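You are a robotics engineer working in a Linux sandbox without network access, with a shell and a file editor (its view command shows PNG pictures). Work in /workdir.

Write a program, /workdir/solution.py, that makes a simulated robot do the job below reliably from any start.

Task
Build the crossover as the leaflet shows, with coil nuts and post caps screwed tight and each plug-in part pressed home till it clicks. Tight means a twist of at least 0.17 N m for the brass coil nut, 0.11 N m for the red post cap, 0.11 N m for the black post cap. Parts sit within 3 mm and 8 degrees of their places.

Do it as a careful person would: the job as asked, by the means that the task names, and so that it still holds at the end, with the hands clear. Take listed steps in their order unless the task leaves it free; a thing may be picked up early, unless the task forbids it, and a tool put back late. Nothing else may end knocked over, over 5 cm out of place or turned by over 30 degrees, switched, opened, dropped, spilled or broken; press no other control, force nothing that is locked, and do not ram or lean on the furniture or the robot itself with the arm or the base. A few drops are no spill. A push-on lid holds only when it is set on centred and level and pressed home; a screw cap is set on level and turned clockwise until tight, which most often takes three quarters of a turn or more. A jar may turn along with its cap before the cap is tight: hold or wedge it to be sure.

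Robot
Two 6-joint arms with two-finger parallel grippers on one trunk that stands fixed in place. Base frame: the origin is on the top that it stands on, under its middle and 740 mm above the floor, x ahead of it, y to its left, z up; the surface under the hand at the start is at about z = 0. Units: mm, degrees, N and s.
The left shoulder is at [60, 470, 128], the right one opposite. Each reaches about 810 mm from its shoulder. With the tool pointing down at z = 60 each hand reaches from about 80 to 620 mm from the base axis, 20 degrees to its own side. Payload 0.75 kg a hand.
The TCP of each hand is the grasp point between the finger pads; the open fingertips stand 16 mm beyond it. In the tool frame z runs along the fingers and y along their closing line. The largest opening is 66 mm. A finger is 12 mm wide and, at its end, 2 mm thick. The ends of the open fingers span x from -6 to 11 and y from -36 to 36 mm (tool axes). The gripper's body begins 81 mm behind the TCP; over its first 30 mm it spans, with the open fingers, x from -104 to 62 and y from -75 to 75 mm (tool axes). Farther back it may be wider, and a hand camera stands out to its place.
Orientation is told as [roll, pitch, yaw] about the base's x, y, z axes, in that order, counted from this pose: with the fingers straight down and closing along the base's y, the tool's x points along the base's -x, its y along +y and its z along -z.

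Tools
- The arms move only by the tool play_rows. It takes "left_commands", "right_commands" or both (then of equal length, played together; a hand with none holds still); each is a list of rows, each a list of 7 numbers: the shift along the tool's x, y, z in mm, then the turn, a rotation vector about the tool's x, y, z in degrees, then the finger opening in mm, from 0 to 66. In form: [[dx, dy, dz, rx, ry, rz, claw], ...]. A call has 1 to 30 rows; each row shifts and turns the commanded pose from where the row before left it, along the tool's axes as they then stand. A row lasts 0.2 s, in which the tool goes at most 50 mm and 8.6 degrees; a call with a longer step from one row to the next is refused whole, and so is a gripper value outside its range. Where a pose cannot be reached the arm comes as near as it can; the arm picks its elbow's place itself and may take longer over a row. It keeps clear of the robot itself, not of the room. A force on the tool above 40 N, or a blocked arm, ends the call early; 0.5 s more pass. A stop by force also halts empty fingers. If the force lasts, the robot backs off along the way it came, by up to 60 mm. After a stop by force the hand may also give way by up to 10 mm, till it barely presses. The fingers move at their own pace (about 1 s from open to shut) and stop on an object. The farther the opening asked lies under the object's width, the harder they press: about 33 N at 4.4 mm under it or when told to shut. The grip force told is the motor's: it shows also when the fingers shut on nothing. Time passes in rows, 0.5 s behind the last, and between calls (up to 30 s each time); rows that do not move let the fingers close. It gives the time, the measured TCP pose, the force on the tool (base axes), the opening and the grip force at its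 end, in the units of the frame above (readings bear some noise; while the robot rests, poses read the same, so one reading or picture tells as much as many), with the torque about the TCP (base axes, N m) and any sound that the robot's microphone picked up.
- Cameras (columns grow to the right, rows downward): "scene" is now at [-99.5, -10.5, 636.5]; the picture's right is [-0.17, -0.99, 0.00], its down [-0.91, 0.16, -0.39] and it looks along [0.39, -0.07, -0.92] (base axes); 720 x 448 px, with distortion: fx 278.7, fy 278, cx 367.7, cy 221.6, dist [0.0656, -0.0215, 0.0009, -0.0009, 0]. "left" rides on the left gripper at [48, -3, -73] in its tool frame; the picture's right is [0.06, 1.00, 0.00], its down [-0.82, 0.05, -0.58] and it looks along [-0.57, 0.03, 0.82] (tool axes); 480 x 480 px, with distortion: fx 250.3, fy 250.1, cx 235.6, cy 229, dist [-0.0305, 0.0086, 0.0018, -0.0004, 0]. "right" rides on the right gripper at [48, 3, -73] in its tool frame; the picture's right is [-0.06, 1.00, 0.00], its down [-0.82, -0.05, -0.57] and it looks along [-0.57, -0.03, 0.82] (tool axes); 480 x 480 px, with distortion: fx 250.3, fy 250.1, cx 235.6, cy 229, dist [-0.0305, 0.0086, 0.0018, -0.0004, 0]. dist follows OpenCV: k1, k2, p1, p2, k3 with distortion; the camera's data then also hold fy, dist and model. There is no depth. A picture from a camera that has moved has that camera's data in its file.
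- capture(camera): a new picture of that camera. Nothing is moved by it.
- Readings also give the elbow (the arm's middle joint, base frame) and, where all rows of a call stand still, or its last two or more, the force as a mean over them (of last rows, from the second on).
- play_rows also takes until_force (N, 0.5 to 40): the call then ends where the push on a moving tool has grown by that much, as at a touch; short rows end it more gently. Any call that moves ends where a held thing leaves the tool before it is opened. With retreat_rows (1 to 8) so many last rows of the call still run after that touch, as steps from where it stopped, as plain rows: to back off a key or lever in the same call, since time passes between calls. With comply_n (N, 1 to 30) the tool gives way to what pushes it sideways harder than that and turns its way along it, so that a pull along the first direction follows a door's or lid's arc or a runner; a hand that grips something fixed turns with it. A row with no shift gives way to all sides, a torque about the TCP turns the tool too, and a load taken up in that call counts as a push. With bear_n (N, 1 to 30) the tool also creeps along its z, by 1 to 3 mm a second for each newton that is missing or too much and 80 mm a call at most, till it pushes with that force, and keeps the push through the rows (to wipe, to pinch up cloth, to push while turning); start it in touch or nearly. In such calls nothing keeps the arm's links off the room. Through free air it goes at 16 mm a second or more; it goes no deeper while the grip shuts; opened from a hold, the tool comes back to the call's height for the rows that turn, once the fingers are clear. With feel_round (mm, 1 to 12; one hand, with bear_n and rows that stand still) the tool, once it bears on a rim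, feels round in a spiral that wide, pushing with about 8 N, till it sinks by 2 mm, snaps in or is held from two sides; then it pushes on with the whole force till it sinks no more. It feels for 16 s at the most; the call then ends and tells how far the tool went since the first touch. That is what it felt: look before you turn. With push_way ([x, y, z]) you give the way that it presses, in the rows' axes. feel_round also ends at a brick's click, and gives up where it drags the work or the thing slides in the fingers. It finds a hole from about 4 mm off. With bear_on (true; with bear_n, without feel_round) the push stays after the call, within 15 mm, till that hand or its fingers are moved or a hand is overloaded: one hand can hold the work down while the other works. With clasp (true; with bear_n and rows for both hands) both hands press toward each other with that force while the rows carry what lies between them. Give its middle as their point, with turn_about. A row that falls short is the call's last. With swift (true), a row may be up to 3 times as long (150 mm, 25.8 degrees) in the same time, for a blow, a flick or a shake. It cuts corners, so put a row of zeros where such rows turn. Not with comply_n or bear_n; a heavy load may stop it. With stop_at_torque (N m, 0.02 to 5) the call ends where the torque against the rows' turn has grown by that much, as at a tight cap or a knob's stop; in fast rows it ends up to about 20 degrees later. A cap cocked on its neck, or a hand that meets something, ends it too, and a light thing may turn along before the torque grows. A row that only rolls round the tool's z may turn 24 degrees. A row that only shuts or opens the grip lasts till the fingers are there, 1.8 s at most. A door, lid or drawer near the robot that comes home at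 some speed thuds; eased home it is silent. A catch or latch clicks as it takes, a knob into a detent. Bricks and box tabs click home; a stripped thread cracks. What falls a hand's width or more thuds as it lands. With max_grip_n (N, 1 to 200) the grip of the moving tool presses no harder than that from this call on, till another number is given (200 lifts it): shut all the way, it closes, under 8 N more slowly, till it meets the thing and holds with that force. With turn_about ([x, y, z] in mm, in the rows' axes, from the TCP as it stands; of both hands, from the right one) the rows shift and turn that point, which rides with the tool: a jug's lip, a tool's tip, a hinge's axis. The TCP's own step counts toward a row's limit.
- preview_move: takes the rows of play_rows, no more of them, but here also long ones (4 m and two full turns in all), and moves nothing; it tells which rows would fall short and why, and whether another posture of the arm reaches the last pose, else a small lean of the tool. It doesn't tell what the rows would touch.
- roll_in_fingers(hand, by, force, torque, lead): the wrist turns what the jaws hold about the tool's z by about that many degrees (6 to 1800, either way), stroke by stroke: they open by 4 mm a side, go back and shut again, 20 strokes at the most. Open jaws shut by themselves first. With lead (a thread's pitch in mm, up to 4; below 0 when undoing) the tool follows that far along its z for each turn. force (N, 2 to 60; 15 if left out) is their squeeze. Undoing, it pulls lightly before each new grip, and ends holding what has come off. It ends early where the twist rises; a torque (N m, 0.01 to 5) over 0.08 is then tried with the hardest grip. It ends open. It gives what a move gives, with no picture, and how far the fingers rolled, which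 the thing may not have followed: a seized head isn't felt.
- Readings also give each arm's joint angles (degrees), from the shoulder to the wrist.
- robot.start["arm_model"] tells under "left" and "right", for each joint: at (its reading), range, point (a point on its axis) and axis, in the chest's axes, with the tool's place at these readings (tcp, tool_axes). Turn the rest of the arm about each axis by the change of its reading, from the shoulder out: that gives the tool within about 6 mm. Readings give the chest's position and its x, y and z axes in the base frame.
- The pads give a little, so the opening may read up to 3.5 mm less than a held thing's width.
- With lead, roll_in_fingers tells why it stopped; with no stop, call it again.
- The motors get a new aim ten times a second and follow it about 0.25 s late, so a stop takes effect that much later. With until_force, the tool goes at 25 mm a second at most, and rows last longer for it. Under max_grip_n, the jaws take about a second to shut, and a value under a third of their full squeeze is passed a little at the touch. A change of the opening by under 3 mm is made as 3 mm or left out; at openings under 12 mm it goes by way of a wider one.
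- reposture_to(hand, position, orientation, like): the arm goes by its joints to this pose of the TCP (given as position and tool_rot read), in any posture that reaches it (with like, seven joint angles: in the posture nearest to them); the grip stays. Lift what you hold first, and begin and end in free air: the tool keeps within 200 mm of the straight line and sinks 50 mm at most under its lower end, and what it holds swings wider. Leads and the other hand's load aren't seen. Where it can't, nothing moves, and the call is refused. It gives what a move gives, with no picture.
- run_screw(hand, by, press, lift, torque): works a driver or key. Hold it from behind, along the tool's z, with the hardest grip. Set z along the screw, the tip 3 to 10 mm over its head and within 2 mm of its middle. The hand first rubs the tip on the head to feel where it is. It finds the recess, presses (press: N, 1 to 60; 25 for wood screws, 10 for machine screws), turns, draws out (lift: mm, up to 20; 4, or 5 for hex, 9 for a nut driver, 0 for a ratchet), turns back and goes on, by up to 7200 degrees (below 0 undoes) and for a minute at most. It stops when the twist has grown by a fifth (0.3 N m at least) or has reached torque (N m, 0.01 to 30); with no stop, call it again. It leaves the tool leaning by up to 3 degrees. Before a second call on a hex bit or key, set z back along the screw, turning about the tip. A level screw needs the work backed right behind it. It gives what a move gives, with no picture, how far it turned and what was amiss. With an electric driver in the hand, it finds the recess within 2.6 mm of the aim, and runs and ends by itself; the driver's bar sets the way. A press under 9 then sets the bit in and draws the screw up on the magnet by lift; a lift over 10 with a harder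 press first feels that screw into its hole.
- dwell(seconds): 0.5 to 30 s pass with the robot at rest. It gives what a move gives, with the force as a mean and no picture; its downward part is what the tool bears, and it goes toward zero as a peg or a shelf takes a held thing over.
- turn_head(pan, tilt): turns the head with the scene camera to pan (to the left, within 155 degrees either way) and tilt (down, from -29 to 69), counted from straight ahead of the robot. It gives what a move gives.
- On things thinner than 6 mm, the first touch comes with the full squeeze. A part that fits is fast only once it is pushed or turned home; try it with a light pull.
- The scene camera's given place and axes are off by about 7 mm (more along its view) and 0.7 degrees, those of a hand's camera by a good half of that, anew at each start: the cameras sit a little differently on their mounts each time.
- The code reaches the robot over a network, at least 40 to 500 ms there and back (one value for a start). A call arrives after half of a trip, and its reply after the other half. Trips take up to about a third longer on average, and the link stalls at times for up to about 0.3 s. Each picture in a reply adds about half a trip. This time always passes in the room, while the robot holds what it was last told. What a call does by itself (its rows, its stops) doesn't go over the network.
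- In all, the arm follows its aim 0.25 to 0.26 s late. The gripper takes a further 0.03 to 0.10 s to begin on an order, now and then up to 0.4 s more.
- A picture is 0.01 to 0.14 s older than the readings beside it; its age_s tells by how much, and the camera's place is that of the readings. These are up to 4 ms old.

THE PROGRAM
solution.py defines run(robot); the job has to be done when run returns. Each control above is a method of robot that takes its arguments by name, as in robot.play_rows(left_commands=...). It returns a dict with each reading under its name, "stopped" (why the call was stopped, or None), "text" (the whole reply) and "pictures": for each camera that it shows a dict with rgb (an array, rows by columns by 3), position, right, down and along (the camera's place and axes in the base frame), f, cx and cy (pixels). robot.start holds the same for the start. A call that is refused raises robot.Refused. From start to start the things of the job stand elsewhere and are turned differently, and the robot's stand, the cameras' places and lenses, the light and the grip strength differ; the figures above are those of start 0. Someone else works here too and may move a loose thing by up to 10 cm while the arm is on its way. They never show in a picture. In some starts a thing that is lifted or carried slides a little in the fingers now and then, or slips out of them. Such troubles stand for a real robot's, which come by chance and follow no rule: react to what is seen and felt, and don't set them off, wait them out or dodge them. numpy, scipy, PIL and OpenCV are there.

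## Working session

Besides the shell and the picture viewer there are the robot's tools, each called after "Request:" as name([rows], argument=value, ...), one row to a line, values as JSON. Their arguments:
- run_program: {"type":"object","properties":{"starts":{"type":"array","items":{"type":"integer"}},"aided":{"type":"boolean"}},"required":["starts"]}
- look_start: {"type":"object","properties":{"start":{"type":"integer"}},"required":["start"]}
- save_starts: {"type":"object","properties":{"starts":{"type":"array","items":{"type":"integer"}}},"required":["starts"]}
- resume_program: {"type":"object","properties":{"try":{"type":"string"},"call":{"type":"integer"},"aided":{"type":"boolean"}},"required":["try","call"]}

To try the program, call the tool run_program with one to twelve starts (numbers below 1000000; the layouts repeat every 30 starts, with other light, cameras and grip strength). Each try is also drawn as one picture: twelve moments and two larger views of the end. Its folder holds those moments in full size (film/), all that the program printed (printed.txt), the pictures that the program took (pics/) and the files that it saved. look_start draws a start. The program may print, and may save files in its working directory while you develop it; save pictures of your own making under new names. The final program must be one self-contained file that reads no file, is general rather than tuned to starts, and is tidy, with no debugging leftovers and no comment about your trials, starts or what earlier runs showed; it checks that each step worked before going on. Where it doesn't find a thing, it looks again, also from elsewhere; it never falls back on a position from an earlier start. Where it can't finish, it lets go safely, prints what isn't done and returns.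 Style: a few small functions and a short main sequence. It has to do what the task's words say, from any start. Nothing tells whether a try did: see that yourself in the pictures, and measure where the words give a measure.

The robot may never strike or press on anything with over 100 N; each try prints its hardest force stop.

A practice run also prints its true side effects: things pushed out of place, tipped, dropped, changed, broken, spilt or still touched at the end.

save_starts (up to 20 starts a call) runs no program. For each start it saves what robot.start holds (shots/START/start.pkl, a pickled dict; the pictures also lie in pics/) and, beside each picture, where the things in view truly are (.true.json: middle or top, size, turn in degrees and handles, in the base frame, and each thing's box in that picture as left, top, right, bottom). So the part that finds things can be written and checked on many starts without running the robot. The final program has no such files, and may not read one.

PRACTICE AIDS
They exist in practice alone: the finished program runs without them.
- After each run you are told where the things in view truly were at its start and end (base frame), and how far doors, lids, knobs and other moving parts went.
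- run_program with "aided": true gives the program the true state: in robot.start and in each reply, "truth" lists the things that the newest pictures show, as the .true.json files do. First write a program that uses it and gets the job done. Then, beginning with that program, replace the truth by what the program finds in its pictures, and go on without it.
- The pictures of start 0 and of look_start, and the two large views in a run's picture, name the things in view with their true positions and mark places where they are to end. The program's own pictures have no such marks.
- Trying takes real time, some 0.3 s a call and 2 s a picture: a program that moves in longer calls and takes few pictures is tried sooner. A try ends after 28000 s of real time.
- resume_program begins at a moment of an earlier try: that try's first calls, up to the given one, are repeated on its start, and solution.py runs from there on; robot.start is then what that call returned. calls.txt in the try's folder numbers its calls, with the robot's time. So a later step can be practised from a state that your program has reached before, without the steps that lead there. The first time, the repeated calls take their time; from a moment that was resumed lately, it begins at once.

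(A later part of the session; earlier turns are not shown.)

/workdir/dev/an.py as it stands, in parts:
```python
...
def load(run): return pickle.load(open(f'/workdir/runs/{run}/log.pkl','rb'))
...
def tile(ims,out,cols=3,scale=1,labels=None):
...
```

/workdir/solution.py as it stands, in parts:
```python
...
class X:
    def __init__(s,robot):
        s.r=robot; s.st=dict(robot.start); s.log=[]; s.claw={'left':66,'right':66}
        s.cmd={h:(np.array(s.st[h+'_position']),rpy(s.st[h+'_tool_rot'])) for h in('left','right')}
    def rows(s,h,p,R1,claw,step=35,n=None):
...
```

```bash
cd /workdir
mkdir -p dev/src; cat > dev/src/10_geometry.py <<'EOF'
from collections import namedtuple

import cv2
import numpy as np
from numpy.linalg import inv, norm
from scipy.optimize import least_squares
from scipy.spatial.transform import Rotation


# ---------------------------------------------------------------- poses (4 x 4, mm and degrees)

def pose(place=(0, 0, 0), turn=(0, 0, 0)):
    frame = np.eye(4)
    frame[:3, :3] = Rotation.from_rotvec(turn, degrees=True).as_matrix()
    frame[:3, 3] = place
    return frame


def from_axes(place, axes):
    frame = pose(place)
    frame[:3, :3] = Rotation.from_matrix(np.transpose(axes)).as_matrix()
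    return frame


def twist(six):
    return pose(six[:3], six[3:])


def untwist(frame):
    return np.r_[frame[:3, 3], Rotation.from_matrix(frame[:3, :3]).as_rotvec(degrees=True)]


def apply(frame, points):
    return np.asarray(points, float) @ frame[:3, :3].T + frame[:3, 3]


def raised(frame, height):
    return pose((0, 0, height)) @ frame


def unit(vectors):
    return vectors / (norm(vectors, axis=-1, keepdims=True) + 1e-12)


FINGERS_DOWN = pose(turn=(0, 180, 0))


def downward(place, yaw=0.0, pitch=0.0):
    return pose(place, (0, 0, yaw)) @ pose(turn=(0, pitch, 0)) @ FINGERS_DOWN


class Trouble(Exception):
    """A step did not work."""


EOF
cat > dev/src/20_vision.py <<'EOF'
# ---------------------------------------------------------------- fitting outlines to a picture

class View:
    """A picture with its lens and the pose that its camera is read at."""

    def __init__(self, picture):
        self.rgb = picture["rgb"].astype(np.float32)
        self.focal = np.array([picture["f"], picture["fy"]])
        self.middle = np.array([picture["cx"], picture["cy"]])
        self.dist = picture["dist"]
        self.read = from_axes(picture["position"], [picture[k] for k in ("right", "down", "along")])
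        self.pose = self.read

    def project(self, points):
        x, y = np.moveaxis(points[..., :2] / np.maximum(points[..., 2:], 1), -1, 0)
        k1, k2, p1, p2, _ = self.dist
        r = np.minimum(x * x + y * y, 4)
        gain = 1 + k1 * r + k2 * r * r
        bent = [x * gain + 2 * p1 * x * y + p2 * (r + 2 * x * x), y * gain + 2 * p2 * x * y + p1 * (r + 2 * y * y)]
        return np.stack(bent, -1) * self.focal + self.middle

    def pixels(self, frame, points):
        return self.project(apply(inv(self.pose) @ frame, points))

    def sample(self, pixels, image=None):
        pixels = pixels.astype(np.float32)
        return cv2.remap(self.rgb if image is None else image, pixels[..., 0], pixels[..., 1],
                         cv2.INTER_LINEAR, borderMode=cv2.BORDER_REPLICATE)

    def contains(self, pixels):
        return ((pixels > 3) & (pixels < np.array(self.rgb.shape[1::-1]) - 4)).all(-1)


# An edge point is a row: place (3), direction (3), outward normal (3), colour contrast (3), thin-line flag.
BRIGHT, DARK, GREENER, REDDER = np.array([[.5, .5, .5], [-.5, -.5, -.5], [-1, 1, 0], [1, -1, 0]])


def edges(points, along, outward, contrast, thin=False):
    columns = np.broadcast_arrays(points, along, outward, contrast)
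    return np.c_[np.hstack(columns), np.full(len(points), thin)]


def segment(a, b, outward, contrast, thin=False, step=2.0, trim=1.5):
    a, b = np.array(a, float), np.array(b, float)
    length = norm(b - a)
    run = np.linspace(trim, length - trim, max(2, int(length / step)))
    return edges(a + run[:, None] * unit(b - a), unit(b - a), outward, contrast, thin)


def circle(middle, radius, contrast, thin=False, step=2.0):
    angle = np.linspace(0, 2 * np.pi, max(10, int(2 * np.pi * radius / step)), endpoint=False)
    outward = np.c_[np.cos(angle), np.sin(angle), 0 * angle]
    return edges(middle + radius * outward, np.cross((0, 0, 1), outward), outward, contrast, thin)


def rectangle(middle, half, contrast, thin=False, step=2.0):
    sides = [((1, 0, 0), (0, 1, 0)), ((0, 1, 0), (1, 0, 0)), ((-1, 0, 0), (0, 1, 0)), ((0, -1, 0), (1, 0, 0))]
    half = np.array([*half, 0])
    return np.vstack([segment(middle + half * np.subtract(out, run), middle + half * np.add(out, run),
                              out, contrast, thin, step) for out, run in sides])


def edge_candidates(view, frame, outline, span):
    """Searches across each edge point. Gives pixels, normals, and the offsets and strengths of what lies there."""
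    at = view.pixels(frame, outline[:, :3])
    along = unit(view.pixels(frame, outline[:, :3] + .1 * outline[:, 3:6]) - at)
    normal = along[:, ::-1] * (1, -1)
    normal *= np.sign(((view.pixels(frame, outline[:, :3] + .1 * outline[:, 6:9]) - at) * normal).sum(1))[:, None]
    steps = np.arange(-span - 3, span + 3.1, .5)
    grid = at[:, None] + steps[:, None] * normal[:, None]
    profile = sum(view.sample(grid + k * along[:, None]) for k in (-1, 0, 1)) / 3
    level = cv2.blur(profile, (13, 1))[:, 6:-6] + 15
    step = ((profile[:, 4:-8] - profile[:, 8:-4]) / level * outline[:, None, 9:12]).sum(2)
    sides = profile[:, 1:-11].mean(2), profile[:, 11:-1].mean(2)
    crest = profile[:, 6:-6].mean(2)
    ridge = (crest - sum(sides) / 2) / level.mean(2) * (crest > np.maximum(*sides) + 2)
    score = np.maximum(np.where(outline[:, 12:] > 0, ridge, step), 0)
    before, here, after = score[:, :-2], score[:, 1:-1], score[:, 2:]
    offset = steps[7:-7] + np.clip(.25 * (before - after) / np.minimum(before - 2 * here + after, -1e-6), -.25, .25)
    return at, normal, offset, np.where((here > before) & (here >= after), here ** 2 / (here ** 2 + .01), 0)


Fit = namedtuple("Fit", "frame share count")


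def fit_outline(view, outline_of, start, leeway, widths=(5, 3, 2, 1.2, .8, .6), axes=np.eye(4)):
    """Moves a rigid model from start till its edges lie on the picture's.

    leeway is how far it is expected to shift and turn along axes, which ride with it."""
    def frame_at(six):
        return start @ axes @ twist(six) @ inv(axes)

    six, stiffness = np.zeros(6), 1 / np.square(leeway)
    for width in widths:
        frame = frame_at(six)
        outline = outline_of(frame)
        outline = outline[view.contains(view.pixels(frame, outline[:, :3]))]
        if len(outline) < 8:
            return Fit(start, 0.0, 0.0)
        at, normal, offset, strength = edge_candidates(view, frame, outline, np.ceil(2.5 * width))
        slopes = np.stack([((view.pixels(frame_at(six + .01 * e), outline[:, :3]) - at) * normal).sum(1) / .01
                           for e in np.eye(6)], 1)
        change = np.zeros(6)
        for _ in range(5):
            weight = strength * np.exp(-.5 * ((offset - (slopes @ change)[:, None]) / width) ** 2)
            total = weight.sum(1)
            found, trust = (weight * offset).sum(1) / (total + 1e-9), total / (total + .15)
            pull = slopes.T * trust / width ** 2
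            change = np.linalg.solve(pull @ slopes + np.diag(stiffness), pull @ found - stiffness * six)
        six = six + change
    return Fit(frame_at(six), trust.mean(), trust.sum())


EOF
cat > dev/src/30_board.py <<'EOF'
# ---------------------------------------------------------------- the board (x to the right, y away, z = 0 on its top)

BOARD_TOP = 22.6
SPOTS = {"L1": (-88, 36), "L2": (90, 36), "IN+": (-105, -52), "IN-": (-48, -52), "C1": (-22, 52),
         "C2": (30, 52), "C3": (-22, 0), "R1": (30, 0), "R2": (30, -52), "F1": (90, -52)}
SOCKETS = ("C1", "C2", "C3", "R1", "R2", "F1")
TRACKS = [((-105, -35), (-105, 0)), ((-105, 0), (-88, 36)), ((-88, 36), (-42, 49)), ((-3, 52), (11, 52)),
          ((50, 48.7), (90, 36)), ((90, 36), (118, 0)), ((118, 0), (118, -52)), ((60, -52), (60, -20)),
          ((60, -20), (49, -9.3)), ((11, 0), (-3, 0)), ((-48, 0), (-48, -35)), ((-31, -52), (11, -52))]


def spot(name, height=0.0):
    return np.array([*SPOTS[name], height])


def board_print():
    marks = [rectangle(np.zeros(3), (130, 85), GREENER, step=4),
             circle(spot("L1"), 28.74, BRIGHT, thin=True), circle(spot("L2"), 21.68, BRIGHT, thin=True),
             circle(spot("IN+"), 15, REDDER), circle(spot("IN-"), 15, REDDER)]
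    for name in SOCKETS:
        marks.append(rectangle(spot(name), (18.73, 10.18), BRIGHT, thin=True))
        for side in (-9.5, 9.5):
            marks += [circle(spot(name) + (side, 0, 0), 4.25, BRIGHT), circle(spot(name) + (side, 0, 0), 2, DARK)]
    for a, b in TRACKS:
        a, b = np.array([*a, 0.]), np.array([*b, 0.])
        across = np.cross(unit(b - a), (0, 0, 1))
        marks += [segment(a + 2.92 * out, b + 2.92 * out, out, BRIGHT, step=3, trim=3) for out in (across, -across)]
    return np.vstack(marks)


PRINT = board_print()


def match_board(view, guess, span, turns, heights=(-10, 0, 10)):
    """Coarse pose of the board: where its white print correlates best with the picture laid flat."""
    pattern = np.zeros((191, 281), np.float32)
    for x, y in np.round(PRINT[PRINT[:, 12] > 0, :2] + (140, 95)).astype(int):
        cv2.circle(pattern, (x, y), 1, 1, -1)
    pattern = cv2.GaussianBlur(pattern, (0, 0), 1.2) - cv2.GaussianBlur(pattern, (0, 0), 5)
    grey = cv2.GaussianBlur(np.log(view.rgb.mean(2) + 15), (0, 0), .8)
    lines = np.minimum(cv2.morphologyEx(grey, cv2.MORPH_TOPHAT, np.ones((9, 9))), .4)
    lines = np.pad(cv2.GaussianBlur(lines, (0, 0), 1)[1:-1, 1:-1], 1)
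    x, y = np.meshgrid(np.arange(-140 - span, 141 + span), np.arange(-95 - span, 96 + span))
    matches = []
    for frame in (guess @ pose((0, 0, height), (0, 0, turn)) for turn in turns for height in heights):
        flat = view.sample(view.pixels(frame, np.stack([x, y, 0 * x], -1)), lines)
        _, score, _, where = cv2.minMaxLoc(cv2.matchTemplate(flat, pattern, cv2.TM_CCORR))
        matches.append((score, frame @ pose((where[0] - span, where[1] - span, 0))))
    return max(matches, key=lambda match: match[0])[1]


EOF
cat > dev/src/40_arm.py <<'EOF'
# ---------------------------------------------------------------- one arm with its camera

JOINTS = [0, 1, 3, 4, 5, 6]
FINGER = np.array([(14.11, 13.9, -12), (8.67, .38, 16.55), (-1.08, -.15, 15.16), (-17.85, 4.61, -30)])


def finger_outline(gap):
    lines = []
    for side in (1, -1):
        corners = (FINGER + (0, gap / 2, 0)) * (1, side, 1)
        for a, b, outward in zip(corners, corners[1:], [(1, 0, 0), (0, -side, 0), (0, -side, 0)]):
            lines.append(segment(a, b, outward, DARK, trim=2.5))
    return np.vstack(lines)


class Arm:
    """Moves and looks in true coordinates, once it has been calibrated on the board."""

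    def __init__(self, robot, side):
        self.robot, self.side, self.reading = robot, side, robot.start
        self.sign = 1 if side == "left" else -1
        self.model = robot.start["arm_model"][side]
        self.chest = from_axes(robot.start["chest position"], robot.start["chest axes"])
        self.shoulder = apply(self.chest, self.model["point"][1])
        self.aim = self.read_pose()
        self.opening = self.get("finger_gap")
        self.read_mount = inv(self.aim) @ View(robot.start["pictures"][side]).read
        self.mount = self.read_mount
        self.offsets, self.base = np.zeros(6), np.eye(4)

    def get(self, name):
        return self.reading[f"{self.side}_{name}"]

    def joints(self):
        return np.array(self.get("joint angles"))[JOINTS]

    def read_pose(self):
        turn = Rotation.from_euler("xyz", self.get("tool_rot"), degrees=True).as_rotvec(degrees=True)
        return pose(self.get("position"), turn) @ FINGERS_DOWN

    def forward(self, joints):
        frame = self.chest
        for joint, angle in zip(JOINTS, joints):
            point = np.array(self.model["point"][joint])
            turn = pose(turn=unit(np.array(self.model["axis"][joint])) * (angle - self.model["at"][joint]))
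            frame = frame @ pose(point - apply(turn, point)) @ turn
        return frame @ from_axes(self.model["tcp"], self.model["tool_axes"])

    def inverse(self, target):
        joints = self.joints()
        for _ in range(40):
            here = inv(self.forward(joints))
            error = untwist(here @ target)
            if norm(error) < .02:
                return joints
            slopes = np.stack([untwist(here @ self.forward(joints + .01 * e)) / .01 for e in np.eye(6)], 1)
            change = np.linalg.lstsq(slopes, error, rcond=None)[0]
            joints = joints + change / max(1, abs(change).max() / 15)
            joints[2] = max(joints[2], 2)
        raise Trouble(f"the {self.side} hand cannot reach {np.round(target[:3, 3])}")

    def correction(self, joints):
        """What turns a read pose into the true one."""
        return self.base @ self.forward(joints + self.offsets) @ inv(self.forward(joints))

    def pose(self):
        return self.correction(self.joints()) @ self.read_pose()

    def command_for(self, target):
        return self.forward(self.inverse(inv(self.base) @ target) - self.offsets)

    def look(self):
        view = View(self.robot.capture(camera=self.side)["pictures"][self.side])
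        view.joints, view.gap = self.joints(), self.get("finger_gap")
        view.read_tool = view.read @ inv(self.read_mount)
        view.tool = self.correction(view.joints) @ view.read_tool
        view.pose = view.tool @ self.mount
        return view

    def call(self, control, **arguments):
        self.reading = getattr(self.robot, control)(**arguments)
        return self.reading

    def rows_to(self, aim, step=35.0):
        """Rows along the straight line from the present aim to a new one."""
        shift, turn = aim[:3, 3] - self.aim[:3, 3], untwist(inv(self.aim) @ aim)[3:]
        count = int(max(1, np.ceil(norm(shift) / step), np.ceil(norm(turn) / 8)))
        rows = []
        for _ in range(count):
            six = np.r_[shift @ self.aim[:3, :3], turn] / count
            rows.append([*map(float, six), float(self.opening)])
            self.aim = self.aim @ twist(six)
        return rows

    def still(self, count):
        return [[0.0] * 6 + [float(self.opening)]] * count

    def play(self, rows, **options):
        for first in range(0, len(rows), 30):
            reply = self.call("play_rows", **{f"{self.side}_commands": rows[first:first + 30]}, **options)
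            if reply["stopped"] or "bear_n" in options or any("out of reach" in key for key in reply):
                self.aim = self.read_pose()
                break
        return reply

    def go(self, *targets, step=35.0, **options):
        rows = [row for target in targets for row in self.rows_to(self.command_for(target), step)]
        return self.play(rows + self.still(1), **options)

    def grip(self, opening, **options):
        self.opening = opening
        self.play(self.still(1), **options)
        return self.get("finger_gap")

    def nudge(self, goal, now):
        """Shifts and turns the command by what parts the pose now from the goal."""
        turn = untwist(inv(now) @ goal)[3:]
        return self.play(self.rows_to(pose(goal[:3, 3] - now[:3, 3]) @ self.aim @ pose(turn=turn), 10) + self.still(1))

    def settle(self, goal, within=(.6, .6, 1.0), tries=8):
        """Works the hand through its joints' friction till the readings say that it is at the goal."""
        for _ in range(tries):
            now = self.pose()
            if (abs(goal[:3, 3] - now[:3, 3]) < within).all():
                break
            self.nudge(goal, now)


def find_mount(arm, view):
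    """Where the camera truly sits on the gripper, from the outline of the open fingers."""
    outline = finger_outline(view.gap)
    fits = [fit_outline(view, lambda _: outline, view.pose @ inv(arm.read_mount) @ pose(shift), (4, 4, 4, .1, .1, .1),
                        (8, 5, 3, 2, 1.2, .8, .6), arm.read_mount)
            for shift in [(0, 0, 0), (5, 0, 0), (-5, 0, 0), (0, 5, 0), (0, -5, 0)]]
    best = max(fits, key=lambda fit: fit.count)
    return untwist(inv(arm.read_mount) @ inv(best.frame) @ view.pose), best.share


def calibrate(arm, board, sightings):
    """Fits the joints' offsets, the arm's stand and the camera's tilt to pictures of the board."""
    mounts = [find_mount(arm, view) for view, _ in sightings]
    clear = [six for six, share in mounts if share > .8 * max(share for _, share in mounts)]
    by_fingers = arm.read_mount @ twist(np.median(clear, 0))
    tips = pose((4, 0, 16))
    spread = np.array([1, 1, 1, 6, 3, 6] + [15, 15, 8, .2, .2, 3] + [.4] * 3)

    def misfit(values):
        arm.offsets, arm.base = values[:6], pose(arm.shoulder) @ twist(values[6:12]) @ pose(-arm.shoulder)
        arm.mount = tips @ pose(turn=values[12:]) @ inv(tips) @ by_fingers
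        errors = [untwist(inv(arm.correction(view.joints) @ view.read_tool) @ board @ camera @ inv(arm.mount))
                  for view, camera in sightings]
        return np.r_[np.ravel(np.divide(errors, [.5, .5, .5, .2, .2, .2])), values / spread]

    solution = least_squares(misfit, np.zeros(15), loss="soft_l1", f_scale=2, max_nfev=12)
    misfit(solution.x)


EOF
cat > dev/build.sh <<'EOF'
#!/bin/bash
# build.sh            -> final program;  build.sh exp.py -> program + experiment (its run() wins)
cd /workdir/dev; cat src/*.py > /workdir/solution.py
if [ -n "$1" ]; then cat logwrap.py "$@" >> /workdir/solution.py; fi
cat src/*.py > sol.py
python3 -m py_compile /workdir/solution.py && rm -rf /workdir/__pycache__
EOF
chmod +x dev/build.sh
cat > dev/logwrap.py <<'EOF'

import pickle, time
np.set_printoptions(precision=2, suppress=True, linewidth=200)
LOG = []
_look = Arm.look
def look_logged(self, tag=""):
    view = _look(self)
    LOG.append(dict(kind="view", side=self.side, view=view.__dict__, tag=tag, clock=self.reading["clock"], truth=self.robot.last_truth if hasattr(self.robot, "last_truth") else None, mount=self.mount))
    return view
Arm.look = look_logged
class Spy:
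    def __init__(self, robot):
        self._r = robot; self.start = robot.start; self.Refused = robot.Refused; self.last_truth = robot.start.get("truth"); self.n = 0
    def __getattr__(self, name):
        f = getattr(self._r, name)
        def g(**k):
            r = f(**k); self.n += 1
            if r.get("truth"): self.last_truth = r["truth"]
            if name != "capture": LOG.append(dict(kind=name, n=self.n, args=k, reply={a: b for a, b in r.items() if a not in ("pictures", "truth")}))
            return r
        return g
def savelog():
    for e in LOG:
        if e["kind"] == "view": e["view"] = dict(e["view"]); e["view"]["rgb"] = e["view"]["rgb"].astype("u1")
    pickle.dump(LOG, open("log.pkl", "wb"))
def truth(robot, name, k=0):
    return [t for t in robot.last_truth if t["name"] == name][k]
STD = ("clock", "left_", "right_", "chest", "head", "left joints", "right joints")
def extra(r):
    return " | ".join(l for l in r["text"].split("\n") if not l.startswith(STD))
def say(arm, tag):
    r = arm.reading; p = arm.pose()
    print(f"[{arm.robot.n}] {tag}: p", p[:3, 3], "z-axis", np.degrees(p[:2, 2]), "F", arm.get("contact_force"), "M", arm.get("moment"), "gap", arm.get("finger_gap"), arm.get("grip_force"), "j7", arm.joints()[5], r["stopped"], extra(r))
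EOF
cat > dev/src/50_setup.py <<'EOF'
# ---------------------------------------------------------------- finding the board and calibrating

def park(arm):
    here = arm.pose()
    arm.go(raised(here, max(0, 130 - here[2, 3])), downward((270, arm.sign * 300, 170)))


def sight_board(view, guess, span, turns):
    fit = fit_outline(view, lambda _: PRINT, match_board(view, guess, span, turns), (10, 10, 10, 4, 4, 4))
    return fit.frame if fit.share > .5 and fit.count > 250 else None


def find_board(arm):
    for x, y in [(260, 50), (200, 50), (320, 50), (260, 150), (260, -20)]:
        arm.go(downward((x, arm.sign * y, 200), 0, 20))
        view = arm.look()
        board = sight_board(view, pose((290, 0, BOARD_TOP), (0, 0, -90)), 130, range(-18, 19, 3))
        if board is not None:
            return pose((*board[:2, 3], BOARD_TOP), (0, 0, np.degrees(np.arctan2(board[1, 0], board[0, 0]))))
    raise Trouble("the board was not found")


def survey_board(arm, board):
    """Looks at the board from several sides and calibrates the arm on it."""
    sightings, guess = [], board
    for x, y, z, yaw, pitch in [(20, 50, 140, 0, 20), (60, 70, 110, 0, 0), (20, 60, 110, -45, 10),
                                (-10, 30, 110, -90, 15), (-30, 0, 110, -90, -5), (-10, 100, 120, -45, 30)]:
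        place = np.array([board[0, 3] + x, board[1, 3] + arm.sign * y, z])
        target = downward(place, arm.sign * yaw, pitch)
        while stretch(arm, target) > 590:
            target = pose(10 * unit(arm.shoulder - place)) @ target
        arm.go(target)
        view = arm.look()
        seen = sight_board(view, guess, 30, range(-12, 13, 3))
        if seen is not None:
            sightings.append((view, inv(seen) @ view.pose))
            guess = seen
    if len(sightings) < 4:
        raise Trouble(f"the {arm.side} camera does not see the board well enough")
    calibrate(arm, board, sightings)
    return sightings


def stretch(arm, target):
    """Distance from the shoulder to the wrist; the arm is straight at about 605 mm."""
    return norm(apply(target, (0, 0, -200)) - arm.shoulder)


EOF
cat > dev/e4.py <<'EOF'
def run(robot):
  robot=Spy(robot)
  try:
    arms=L,R=Arm(robot,'left'),Arm(robot,'right')
    park(R); t=time.process_time(); board=find_board(L); print('board',board[:3,3],time.process_time()-t)
    tb=np.array(truth(robot,'crossover board')['centre']); tb[2]=BOARD_TOP
    toworld=board@inv(pose(tb,(0,0,-90)))
    for a in arms:
        t=time.process_time(); S=survey_board(a,board); print(len(S),a.offsets,untwist(a.base),untwist(inv(a.read_mount)@a.mount),time.process_time()-t)
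        print(np.array([untwist(inv(a.correction(v.joints)@v.read_tool)@board@c@inv(a.mount)) for v,c in S]).std(0))
        park(a)
    things=list(robot.start['truth'])
    LOG.append(dict(kind='world',toworld=toworld,things=things,board=board))
    for th in things:
        n=th['name']
        if 'tray' in n or 'crossover' in n or 'cloth' in n: continue
        a=L if th['centre'][1]>0 else R
        c=apply(toworld,th['centre']); top=th['foot_top_z'][1]
        if a is L:
            a.go(downward((c[0]+25,c[1],100))); a.look(n)
            a.go(downward((c[0]+3,c[1],top+22),0)); a.look(n)
            a.go(downward((c[0]+3,c[1],100),0))
        else:
            yaw=th['yaw']+180
            a.go(downward((c[0]+25,c[1],120),0)); a.look(n)
            a.go(downward((c[0],c[1],120),yaw),downward((c[0],c[1],max(top+22,80)),yaw)); a.look(n)
            a.go(downward((c[0],c[1],120),yaw))
  finally: savelog()
EOF
dev/build.sh e4.py
```

```text
(no output)
```

Request:
run_program(starts=[3,5], aided=true)

```text
start 3: the program ran to its end; ended at 106 s after 89 calls; force stops 0; side effects: none; picture: runs/007_start3/film.png
truly, at the start (base frame, mm): large coil middle [324.0, 270.0, 18.0], turned -96.0 degrees; small coil middle [316.0, 183.0, 15.0], turned -96.0 degrees; brass coil nut middle [253.0, 275.0, 12.0], turned -96.0 degrees; brass coil nut middle [245.0, 196.0, 12.0], turned -96.0 degrees; blue plug-in capacitor middle [302.0, -316.0, 37.0], turned -87.0 degrees; red capacitor middle [178.0, -322.0, 32.0], turned -87.0 degrees; yellow capacitor middle [240.0, -319.0, 27.0], turned -87.0 degrees; white resistor middle [298.0, -236.0, 25.0], turned -87.0 degrees; green resistor middle [174.0, -242.0, 24.0], turned -87.0 degrees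; orange fuse middle [236.0, -239.0, 27.0], turned -87.0 degrees; red post cap middle [185.0, 202.0, 15.0], turned -96.0 degrees; black post cap middle [193.0, 281.0, 15.0], turned -96.0 degrees; crossover board middle [240.0, -25.0, 29.0], turned -90.0 degrees; blue parts tray middle [261.0, 234.0, 7.0], turned -96.0 degrees; crossover leaflet middle [509.0, -77.0, 133.0], turned -91.0 degrees; grey parts tray middle [238.0, -279.0, 10.0], turned -87.0 degrees
truly, at the end (base frame, mm): large coil middle [324.0, 270.0, 18.0], turned -96.0 degrees; small coil middle [316.0, 183.0, 15.0], turned -96.0 degrees; brass coil nut middle [253.0, 275.0, 12.0], turned -96.0 degrees; brass coil nut middle [245.0, 196.0, 12.0], turned -96.0 degrees; blue plug-in capacitor middle [302.0, -316.0, 37.0], turned -87.0 degrees; red capacitor middle [178.0, -322.0, 32.0], turned -87.0 degrees; yellow capacitor middle [240.0, -319.0, 27.0], turned -87.0 degrees; white resistor middle [298.0, -236.0, 25.0], turned -87.0 degrees; green resistor middle [174.0, -242.0, 24.0], turned -87.0 degrees; orange fuse middle [236.0, -239.0, 27.0], turned -87.0 degrees; red post cap middle [185.0, 202.0, 15.0], turned -96.0 degrees; black post cap middle [193.0, 281.0, 15.0], turned -96.0 degrees; grey parts tray middle [238.0, -279.0, 10.0], turned -87.0 degrees; blue parts tray middle [261.0, 234.0, 7.0], turned -96.0 degrees; red grille cloth middle [336.0, 457.0, 21.0], its own corners [[353.0, 546.0, 1.0], [417.0, 449.0, 1.0], [237.0, 403.0, 1.0], [268.0, 451.0, 37.0]], 23% lying open; crossover board middle [240.0, -25.0, 29.0], turned -90.0 degrees
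board [230.12 -32.64  22.6 ] 0.7202425269999999
6 [ 0.03  0.01 -0.17 -4.87  0.1  -0.01] [-25.   -15.78  -1.35   0.01   0.02  -0.31] [ 2.11 -0.93 -5.53 -0.25 -0.09 -0.12] 2.098839195
[0.23 0.19 0.1  0.09 0.09 0.06]
6 [ 0.79 -1.68  2.39 -1.04 -3.25 -5.48] [-12.45  -5.18  -0.99   0.    -0.03   1.33] [-4.2  -0.41  4.55 -0.07  0.98 -1.63] 2.074673305
[0.52 1.29 0.6  0.15 0.08 0.09]

start 5: the program crashed; ended at 0 s after 1 calls; force stops 0; side effects: none; picture: runs/007_start5/film.png
truly, at the start (base frame, mm): large coil middle [409.0, 330.0, 18.0], turned -92.0 degrees; small coil middle [406.0, 242.0, 15.0], turned -92.0 degrees; brass coil nut middle [337.0, 331.0, 12.0], turned -92.0 degrees; brass coil nut middle [334.0, 251.0, 12.0], turned -92.0 degrees; blue plug-in capacitor middle [396.0, -282.0, 37.0], turned -85.0 degrees; red capacitor middle [273.0, -292.0, 32.0], turned -85.0 degrees; yellow capacitor middle [334.0, -287.0, 27.0], turned -85.0 degrees; white resistor middle [390.0, -202.0, 25.0], turned -85.0 degrees; green resistor middle [266.0, -212.0, 24.0], turned -85.0 degrees; orange fuse middle [328.0, -207.0, 27.0], turned -85.0 degrees; red post cap middle [274.0, 253.0, 15.0], turned -92.0 degrees; black post cap middle [277.0, 333.0, 15.0], turned -92.0 degrees; grey parts tray middle [331.0, -247.0, 10.0], turned -85.0 degrees; blue parts tray middle [348.0, 290.0, 7.0], turned -92.0 degrees; crossover board middle [340.0, 25.0, 29.0], turned -90.0 degrees; crossover leaflet middle [595.0, 43.0, 133.0], turned -94.0 degrees
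truly, at the end (base frame, mm): large coil middle [409.0, 330.0, 18.0], turned -92.0 degrees; small coil middle [406.0, 242.0, 15.0], turned -92.0 degrees; brass coil nut middle [337.0, 331.0, 12.0], turned -92.0 degrees; brass coil nut middle [334.0, 251.0, 12.0], turned -92.0 degrees; blue plug-in capacitor middle [396.0, -282.0, 37.0], turned -85.0 degrees; red capacitor middle [273.0, -292.0, 32.0], turned -85.0 degrees; yellow capacitor middle [334.0, -287.0, 27.0], turned -85.0 degrees; white resistor middle [390.0, -202.0, 25.0], turned -85.0 degrees; green resistor middle [266.0, -212.0, 24.0], turned -85.0 degrees; orange fuse middle [328.0, -207.0, 27.0], turned -85.0 degrees; red post cap middle [274.0, 253.0, 15.0], turned -92.0 degrees; black post cap middle [277.0, 333.0, 15.0], turned -92.0 degrees; grey parts tray middle [331.0, -247.0, 10.0], turned -85.0 degrees; crossover board middle [340.0, 25.0, 29.0], turned -90.0 degrees; blue parts tray middle [348.0, 290.0, 7.0], turned -92.0 degrees; crossover leaflet middle [595.0, 43.0, 133.0], turned -94.0 degrees
Traceback (most recent call last):
  File "solution.py", line 462, in run
    park(R); t=time.process_time(); board=find_board(L); print('board',board[:3,3],time.process_time()-t)
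    ~~~~^^^
  File "solution.py", line 381, in park
    arm.go(raised(here, max(0, 130 - here[2, 3])), downward((270, arm.sign * 300, 170)))
    ~~~~~~^^^^^^^^^^^^^^^^^^^^^^^^^^^^^^^^^^^^^^^^^^^^^^^^^^^^^^^^^^^^^^^^^^^^^^^^^^^^^^
  File "solution.py", line 327, in go
    return self.play(rows + self.still(1), **options)
           ~~~~~~~~~^^^^^^^^^^^^^^^^^^^^^^^^^^^^^^^^^
  File "solution.py", line 319, in play
    reply = self.call("play_rows", **{f"{self.side}_commands": rows[first:first + 30]}, **options)
  File "solution.py", line 300, in call
    self.reading = getattr(self.robot, control)(**arguments)
                   ~~~~~~~~~~~~~~~~~~~~~~~~~~~~^^^^^^^^^^^^^
  File "solution.py", line 441, in g
    r = f(**k); self.n += 1
Refused: 66.1 is not a number from 0 to 66
```

```bash
cd /workdir/dev; sed -i 's/self.opening = self.get("finger_gap")/self.opening = 66.0/' src/40_arm.py; ./build.sh e4.py; cat > b6.py <<'EOF'
from an import *
from sol import *
np.set_printoptions(precision=2,suppress=True,linewidth=200)
def toolpose(st,h): return pose(st[h+'_position'],Rotation.from_euler('xyz',st[h+'_tool_rot'],degrees=True).as_rotvec(degrees=True))@FINGERS_DOWN
for r in('005_start0','005_start3'):
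  st=pickle.load(open(f'../shots/{r[-1]}/start.pkl','rb'))
  for h in('right',):
    print(r,h,untwist(inv(toolpose(st,h))@View(st['pictures'][h]).read))
    for e in [e for e in load(r) if e['kind']=='cap' and e['h']==h][5:17]:
        print(np.round(e['st'][h+'_joint angles']),untwist(inv(toolpose(e['st'],h))@View(e['pic']).read))
EOF
python3 b6.py
```

```text
005_start0 right [ 46.94   2.71 -73.33 -26.91 -28.46  90.21]
[49. 20.  0. 77.  0. 82. 49.] [ 46.85   3.   -73.15 -26.92 -28.46  90.23]
[49. 20.  0. 77.  0. 82. 49.] [ 46.85   3.03 -73.24 -26.91 -28.48  90.23]
[ 67.  41.   0.  52. -15.  78.  26.] [ 47.12   2.43 -73.09 -26.85 -28.6   90.24]
[ 68.  40.   0.  53. -11.  74.  68.] [ 47.01   3.13 -73.17 -26.94 -28.51  90.26]
[60. 38.  0. 59. -0. 84. 60.] [ 46.99   2.82 -73.52 -26.89 -28.49  90.25]
[62. 38.  0. 56.  5. 78. 62.] [ 47.14   2.63 -73.02 -26.96 -28.52  90.18]
[62. 38.  0. 60.  0. 83. 62.] [ 47.02   2.92 -73.71 -26.87 -28.55  90.18]
[ 60.  31.   0.  72.   8.  66. -32.] [ 47.69   2.07 -73.35 -26.84 -28.65  90.23]
[ 61.  28.   0.  72.   8.  68. -31.] [ 47.34   2.1  -73.42 -26.86 -28.57  90.24]
[ 65.  37.   0.  59.  -9.  80. -24.] [ 47.8    2.2  -72.73 -26.87 -28.61  90.21]
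[62. 32.  0. 65. -0. 85. 62.] [ 46.71   2.76 -73.38 -26.88 -28.53  90.17]
[ 68.  46.   0.  37.  -0.  97. -22.] [ 47.6    2.34 -73.51 -26.92 -28.58  90.18]
005_start3 right [ 46.61   2.56 -73.48 -26.89 -28.52  90.25]
[50.  6.  0. 97.  0. 77. 50.] [ 46.54   2.47 -73.45 -26.88 -28.48  90.25]
[50.  6.  0. 97.  0. 76. 50.] [ 46.41   2.37 -73.33 -26.92 -28.45  90.25]
[ 71.  23.   0.  79. -12.  64.  73.] [ 46.88   2.31 -73.09 -26.91 -28.58  90.24]
[62. 23.  0. 83. -0. 75. 62.] [ 46.73   2.4  -73.16 -26.89 -28.55  90.24]
[56. 45.  0. 44. 12. 99. 57.] [ 46.73   2.55 -73.49 -26.96 -28.46  90.25]
[62. 44.  0. 46. 13. 99. 63.] [ 46.88   2.45 -73.7  -26.97 -28.45  90.19]
[68. 34.  0. 55. -0. 94. 24.] [ 47.1    1.72 -73.31 -26.9  -28.59  90.2 ]
[ 68.  34.   0.  63.  -4. 100.  22.] [ 47.28   1.76 -73.14 -26.93 -28.54  90.21]
[ 70.  37.   0.  54. -14.  84.  71.] [ 46.56   2.26 -73.14 -26.89 -28.47  90.31]
[65. 25.  0. 80.  4. 67. 64.] [ 46.98   2.8  -73.45 -26.96 -28.48  90.28]
[ 72.  49.   0.  35.  -9. 100.  26.] [ 47.41   1.66 -73.17 -26.92 -28.53  90.24]
[61. 42.  0. 55. 13. 93. 60.] [ 46.88   2.5  -73.69 -26.88 -28.46  90.21]
```

```bash
cd /workdir/dev; cat >> an.py <<'EOF'
class FakeRobot:
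    def __init__(s,n): s.start=pickle.load(open(f'/workdir/shots/{n}/start.pkl','rb'))
def views(run,cls):
    out=[]
    for e in load(run):
        if e['kind']=='view':
            v=cls.__new__(cls); v.__dict__.update(e['view']); v.rgb=v.rgb.astype('f4'); v.side=e['side']; v.tag=e['tag']; v.truth=e['truth']; v.mount=e['mount']; v.clock=e['clock']; out.append(v)
    return out
def draw(v,pts,col=(255,0,255),im=None,scale=1,gamma=.7):
    if im is None: im=cv2.resize((255*(v.rgb/255)**gamma).astype('u1'),None,fx=scale,fy=scale,interpolation=cv2.INTER_CUBIC)
    for q in np.asarray(pts).reshape(-1,2):
        x,y=np.round((q+.5)*scale-.5).astype(int)
        if 0<=x<im.shape[1] and 0<=y<im.shape[0]: cv2.circle(im,(x,y),1 if scale>1.5 else 0,col,-1)
    return im
EOF
cat > b7.py <<'EOF'
from an import *
from sol import *
np.set_printoptions(precision=2,suppress=True,linewidth=200)
V=views('007_start3',View); W=[e for e in load('007_start3') if e['kind']=='world'][0]; board=W['board']
a=Arm(FakeRobot(3),'right'); S=[];g=board; ims=[]
for v in [v for v in V if v.side=='right'][:6]:
    f=fit_outline(v,lambda _:PRINT,match_board(v,g,30,range(-12,13,3)),(10,10,10,4,4,4)); g=f.frame
    print(v.joints,untwist(inv(board)@g),f.share,f.count,find_mount(a,v)); S.append((v,inv(g)@v.pose)); ims.append(draw(v,v.pixels(g,PRINT[:,:3])))
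calibrate(a,board,S)
print(np.array([untwist(inv(a.correction(v.joints)@v.read_tool)@board@c@inv(a.mount)) for v,c in S]))
tile(ims,'a.png',3)
EOF
python3 b7.py
```

```text
[56.1 22.3 78.  16.2 90.8 54.8] [ 3.58 13.34  3.7  -2.49 -3.66 -8.66] 0.712617232222916 948.4935360887011 (array([-2.89, -0.3 ,  4.44,  0.02, -0.07, -0.2 ]), np.float64(0.8362225218837179))
[57.7 19.1 88.8  0.2 73.7 57.7] [-7.24 18.6   3.52 -2.43 -1.2  -9.79] 0.8033662116130692 553.5193198014047 (array([-2.92, -0.38,  4.5 , -0.02, -0.04, -0.16]), np.float64(0.8382456967199605))
[61.9 21.2 83.6  2.6 84.5 16.6] [ 3.81 16.46  2.87 -1.54 -2.4  -9.6 ] 0.7390412202183724 968.1439984860679 (array([-2.79, -0.4 ,  4.5 , -0.02, -0.11, -0.17]), np.float64(0.8588544775336387))
[ 70.6  27.5  74.4  -4.9  92.1 -18.4] [10.9  16.14  4.86 -0.01 -1.97 -9.77] 0.7488761033306118 959.3102883665138 (array([-2.92, -0.42,  4.54, -0.01, -0.06, -0.18]), np.float64(0.854148355126712))
[ 71.5  20.8  86.5   1.1  69.5 -18.5] [14.14  7.9   0.95 -2.57 -2.08 -9.77] 0.7478250131874813 717.1641876467945 (array([-2.92, -0.44,  4.56, -0.03, -0.06, -0.19]), np.float64(0.8581427512512096))
[ 60.7  24.4  81.1   7.7 103.   15.2] [ 9.91 24.46  2.49  0.24 -4.17 -8.59] 0.7586639039445542 1012.0576478620353 (array([-2.86, -0.42,  4.47, -0.04, -0.08, -0.19]), np.float64(0.8400354374385371))
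[[-0.87 -1.81 -0.48 -0.07  0.06 -0.18]
 [-0.78 -1.47 -0.73  0.27 -0.19  0.07]
 [ 0.08 -0.15 -0.12  0.03 -0.01  0.02]
 [-0.69  1.92  0.61 -0.15  0.04  0.06]
 [-1.53  0.95 -0.32  0.08 -0.04 -0.  ]
 [-0.11  0.19  0.97 -0.16  0.   -0.07]]
```

```bash
cd /workdir/dev; python3 - <<'EOF'
s=open('src/40_arm.py').read()
s=s.replace("""        view.joints, view.gap = self.joints(), self.get("finger_gap")
        view.read_tool = view.read @ inv(self.read_mount)
        view.tool = self.correction(view.joints) @ view.read_tool
""","""        view.joints, view.gap = self.joints(), self.get("finger_gap")
        view.read_tool, view.tool = self.read_pose(), self.pose()
""")
open('src/40_arm.py','w').write(s)
EOF
./build.sh e4.py
```

```text
(no output)
```

Request:
run_program(starts=[3,5], aided=true)

```text
start 3: the program ran to its end; ended at 105 s after 89 calls; force stops 0; side effects: none; picture: runs/008_start3/film.png
truly, at the start (base frame, mm): large coil middle [324.0, 270.0, 18.0], turned -96.0 degrees; small coil middle [316.0, 183.0, 15.0], turned -96.0 degrees; brass coil nut middle [253.0, 275.0, 12.0], turned -96.0 degrees; brass coil nut middle [245.0, 196.0, 12.0], turned -96.0 degrees; blue plug-in capacitor middle [302.0, -316.0, 37.0], turned -87.0 degrees; red capacitor middle [178.0, -322.0, 32.0], turned -87.0 degrees; yellow capacitor middle [240.0, -319.0, 27.0], turned -87.0 degrees; white resistor middle [298.0, -236.0, 25.0], turned -87.0 degrees; green resistor middle [174.0, -242.0, 24.0], turned -87.0 degrees; orange fuse middle [236.0, -239.0, 27.0], turned -87.0 degrees; red post cap middle [185.0, 202.0, 15.0], turned -96.0 degrees; black post cap middle [193.0, 281.0, 15.0], turned -96.0 degrees; crossover board middle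 [240.0, -25.0, 29.0], turned -90.0 degrees; blue parts tray middle [261.0, 234.0, 7.0], turned -96.0 degrees; crossover leaflet middle [509.0, -77.0, 133.0], turned -91.0 degrees; grey parts tray middle [238.0, -279.0, 10.0], turned -87.0 degrees
truly, at the end (base frame, mm): large coil middle [324.0, 270.0, 18.0], turned -96.0 degrees; small coil middle [316.0, 183.0, 15.0], turned -96.0 degrees; brass coil nut middle [253.0, 275.0, 12.0], turned -96.0 degrees; brass coil nut middle [245.0, 196.0, 12.0], turned -96.0 degrees; blue plug-in capacitor middle [302.0, -316.0, 37.0], turned -87.0 degrees; red capacitor middle [178.0, -322.0, 32.0], turned -87.0 degrees; yellow capacitor middle [240.0, -319.0, 27.0], turned -87.0 degrees; white resistor middle [298.0, -236.0, 25.0], turned -87.0 degrees; green resistor middle [174.0, -242.0, 24.0], turned -87.0 degrees; orange fuse middle [236.0, -239.0, 27.0], turned -87.0 degrees; red post cap middle [185.0, 202.0, 15.0], turned -96.0 degrees; black post cap middle [193.0, 281.0, 15.0], turned -96.0 degrees; grey parts tray middle [238.0, -279.0, 10.0], turned -87.0 degrees; blue parts tray middle [261.0, 234.0, 7.0], turned -96.0 degrees; red grille cloth middle [336.0, 457.0, 21.0], its own corners [[353.0, 546.0, 1.0], [417.0, 449.0, 1.0], [237.0, 403.0, 1.0], [268.0, 451.0, 37.0]], 23% lying open; crossover board middle [240.0, -25.0, 29.0], turned -90.0 degrees
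board [229.79 -32.72  22.6 ] 0.660954104
6 [ 0.03  0.18 -0.39 -4.83  0.22 -0.07] [-25.19 -15.34  -1.2    0.05  -0.04  -0.28] [ 2.13 -0.94 -5.52 -0.25 -0.1  -0.11] 1.9383888409999996
[0.11 0.19 0.11 0.05 0.06 0.07]
6 [ 0.68 -2.    2.46 -0.87 -3.32 -6.38] [-12.78  -6.76  -3.55  -0.27  -0.03   1.35] [-3.53 -0.43  4.51 -0.07  0.48 -1.06] 1.7986938149999996
[0.38 0.7  0.47 0.12 0.07 0.11]

start 5: the program ran to its end; ended at 107 s after 89 calls; force stops 0; side effects: none; picture: runs/008_start5/film.png
truly, at the start (base frame, mm): large coil middle [409.0, 330.0, 18.0], turned -92.0 degrees; small coil middle [406.0, 242.0, 15.0], turned -92.0 degrees; brass coil nut middle [337.0, 331.0, 12.0], turned -92.0 degrees; brass coil nut middle [334.0, 251.0, 12.0], turned -92.0 degrees; blue plug-in capacitor middle [396.0, -282.0, 37.0], turned -85.0 degrees; red capacitor middle [273.0, -292.0, 32.0], turned -85.0 degrees; yellow capacitor middle [334.0, -287.0, 27.0], turned -85.0 degrees; white resistor middle [390.0, -202.0, 25.0], turned -85.0 degrees; green resistor middle [266.0, -212.0, 24.0], turned -85.0 degrees; orange fuse middle [328.0, -207.0, 27.0], turned -85.0 degrees; red post cap middle [274.0, 253.0, 15.0], turned -92.0 degrees; black post cap middle [277.0, 333.0, 15.0], turned -92.0 degrees; grey parts tray middle [331.0, -247.0, 10.0], turned -85.0 degrees; blue parts tray middle [348.0, 290.0, 7.0], turned -92.0 degrees; crossover board middle [340.0, 25.0, 29.0], turned -90.0 degrees; crossover leaflet middle [595.0, 43.0, 133.0], turned -94.0 degrees
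truly, at the end (base frame, mm): large coil middle [409.0, 330.0, 18.0], turned -92.0 degrees; small coil middle [406.0, 242.0, 15.0], turned -92.0 degrees; brass coil nut middle [337.0, 331.0, 12.0], turned -92.0 degrees; brass coil nut middle [334.0, 251.0, 12.0], turned -92.0 degrees; blue plug-in capacitor middle [396.0, -282.0, 37.0], turned -85.0 degrees; red capacitor middle [273.0, -292.0, 32.0], turned -85.0 degrees; yellow capacitor middle [334.0, -287.0, 27.0], turned -85.0 degrees; white resistor middle [390.0, -202.0, 25.0], turned -85.0 degrees; green resistor middle [266.0, -212.0, 24.0], turned -85.0 degrees; orange fuse middle [328.0, -207.0, 27.0], turned -85.0 degrees; red post cap middle [274.0, 253.0, 15.0], turned -92.0 degrees; black post cap middle [277.0, 333.0, 15.0], turned -92.0 degrees; grey parts tray middle [331.0, -247.0, 10.0], turned -85.0 degrees; blue parts tray middle [348.0, 290.0, 7.0], turned -92.0 degrees; red grille cloth middle [436.0, 507.0, 21.0], its own corners [[453.0, 596.0, 1.0], [517.0, 500.0, 1.0], [337.0, 453.0, 1.0], [367.0, 501.0, 37.0]], 23% lying open; crossover board middle [340.0, 25.0, 29.0], turned -90.0 degrees
board [342.77  21.2   22.6 ] 0.661506876
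6 [-0.12  0.05 -0.1   1.19  0.33 -0.83] [ 6.37 -7.85 -0.42  0.08 -0.08  1.09] [ 4.01  0.72  0.76 -0.18  0.33  0.33] 1.771566403
[0.15 0.23 0.3  0.13 0.13 0.08]
6 [ 0.15  0.57  0.09 -2.92  1.33 -1.36] [ 2.84 -6.53  2.73 -0.09 -0.08  1.34] [-3.18  0.66  0.31 -0.19 -0.08  0.32] 1.944698647
[0.22 0.14 0.25 0.04 0.11 0.05]
```

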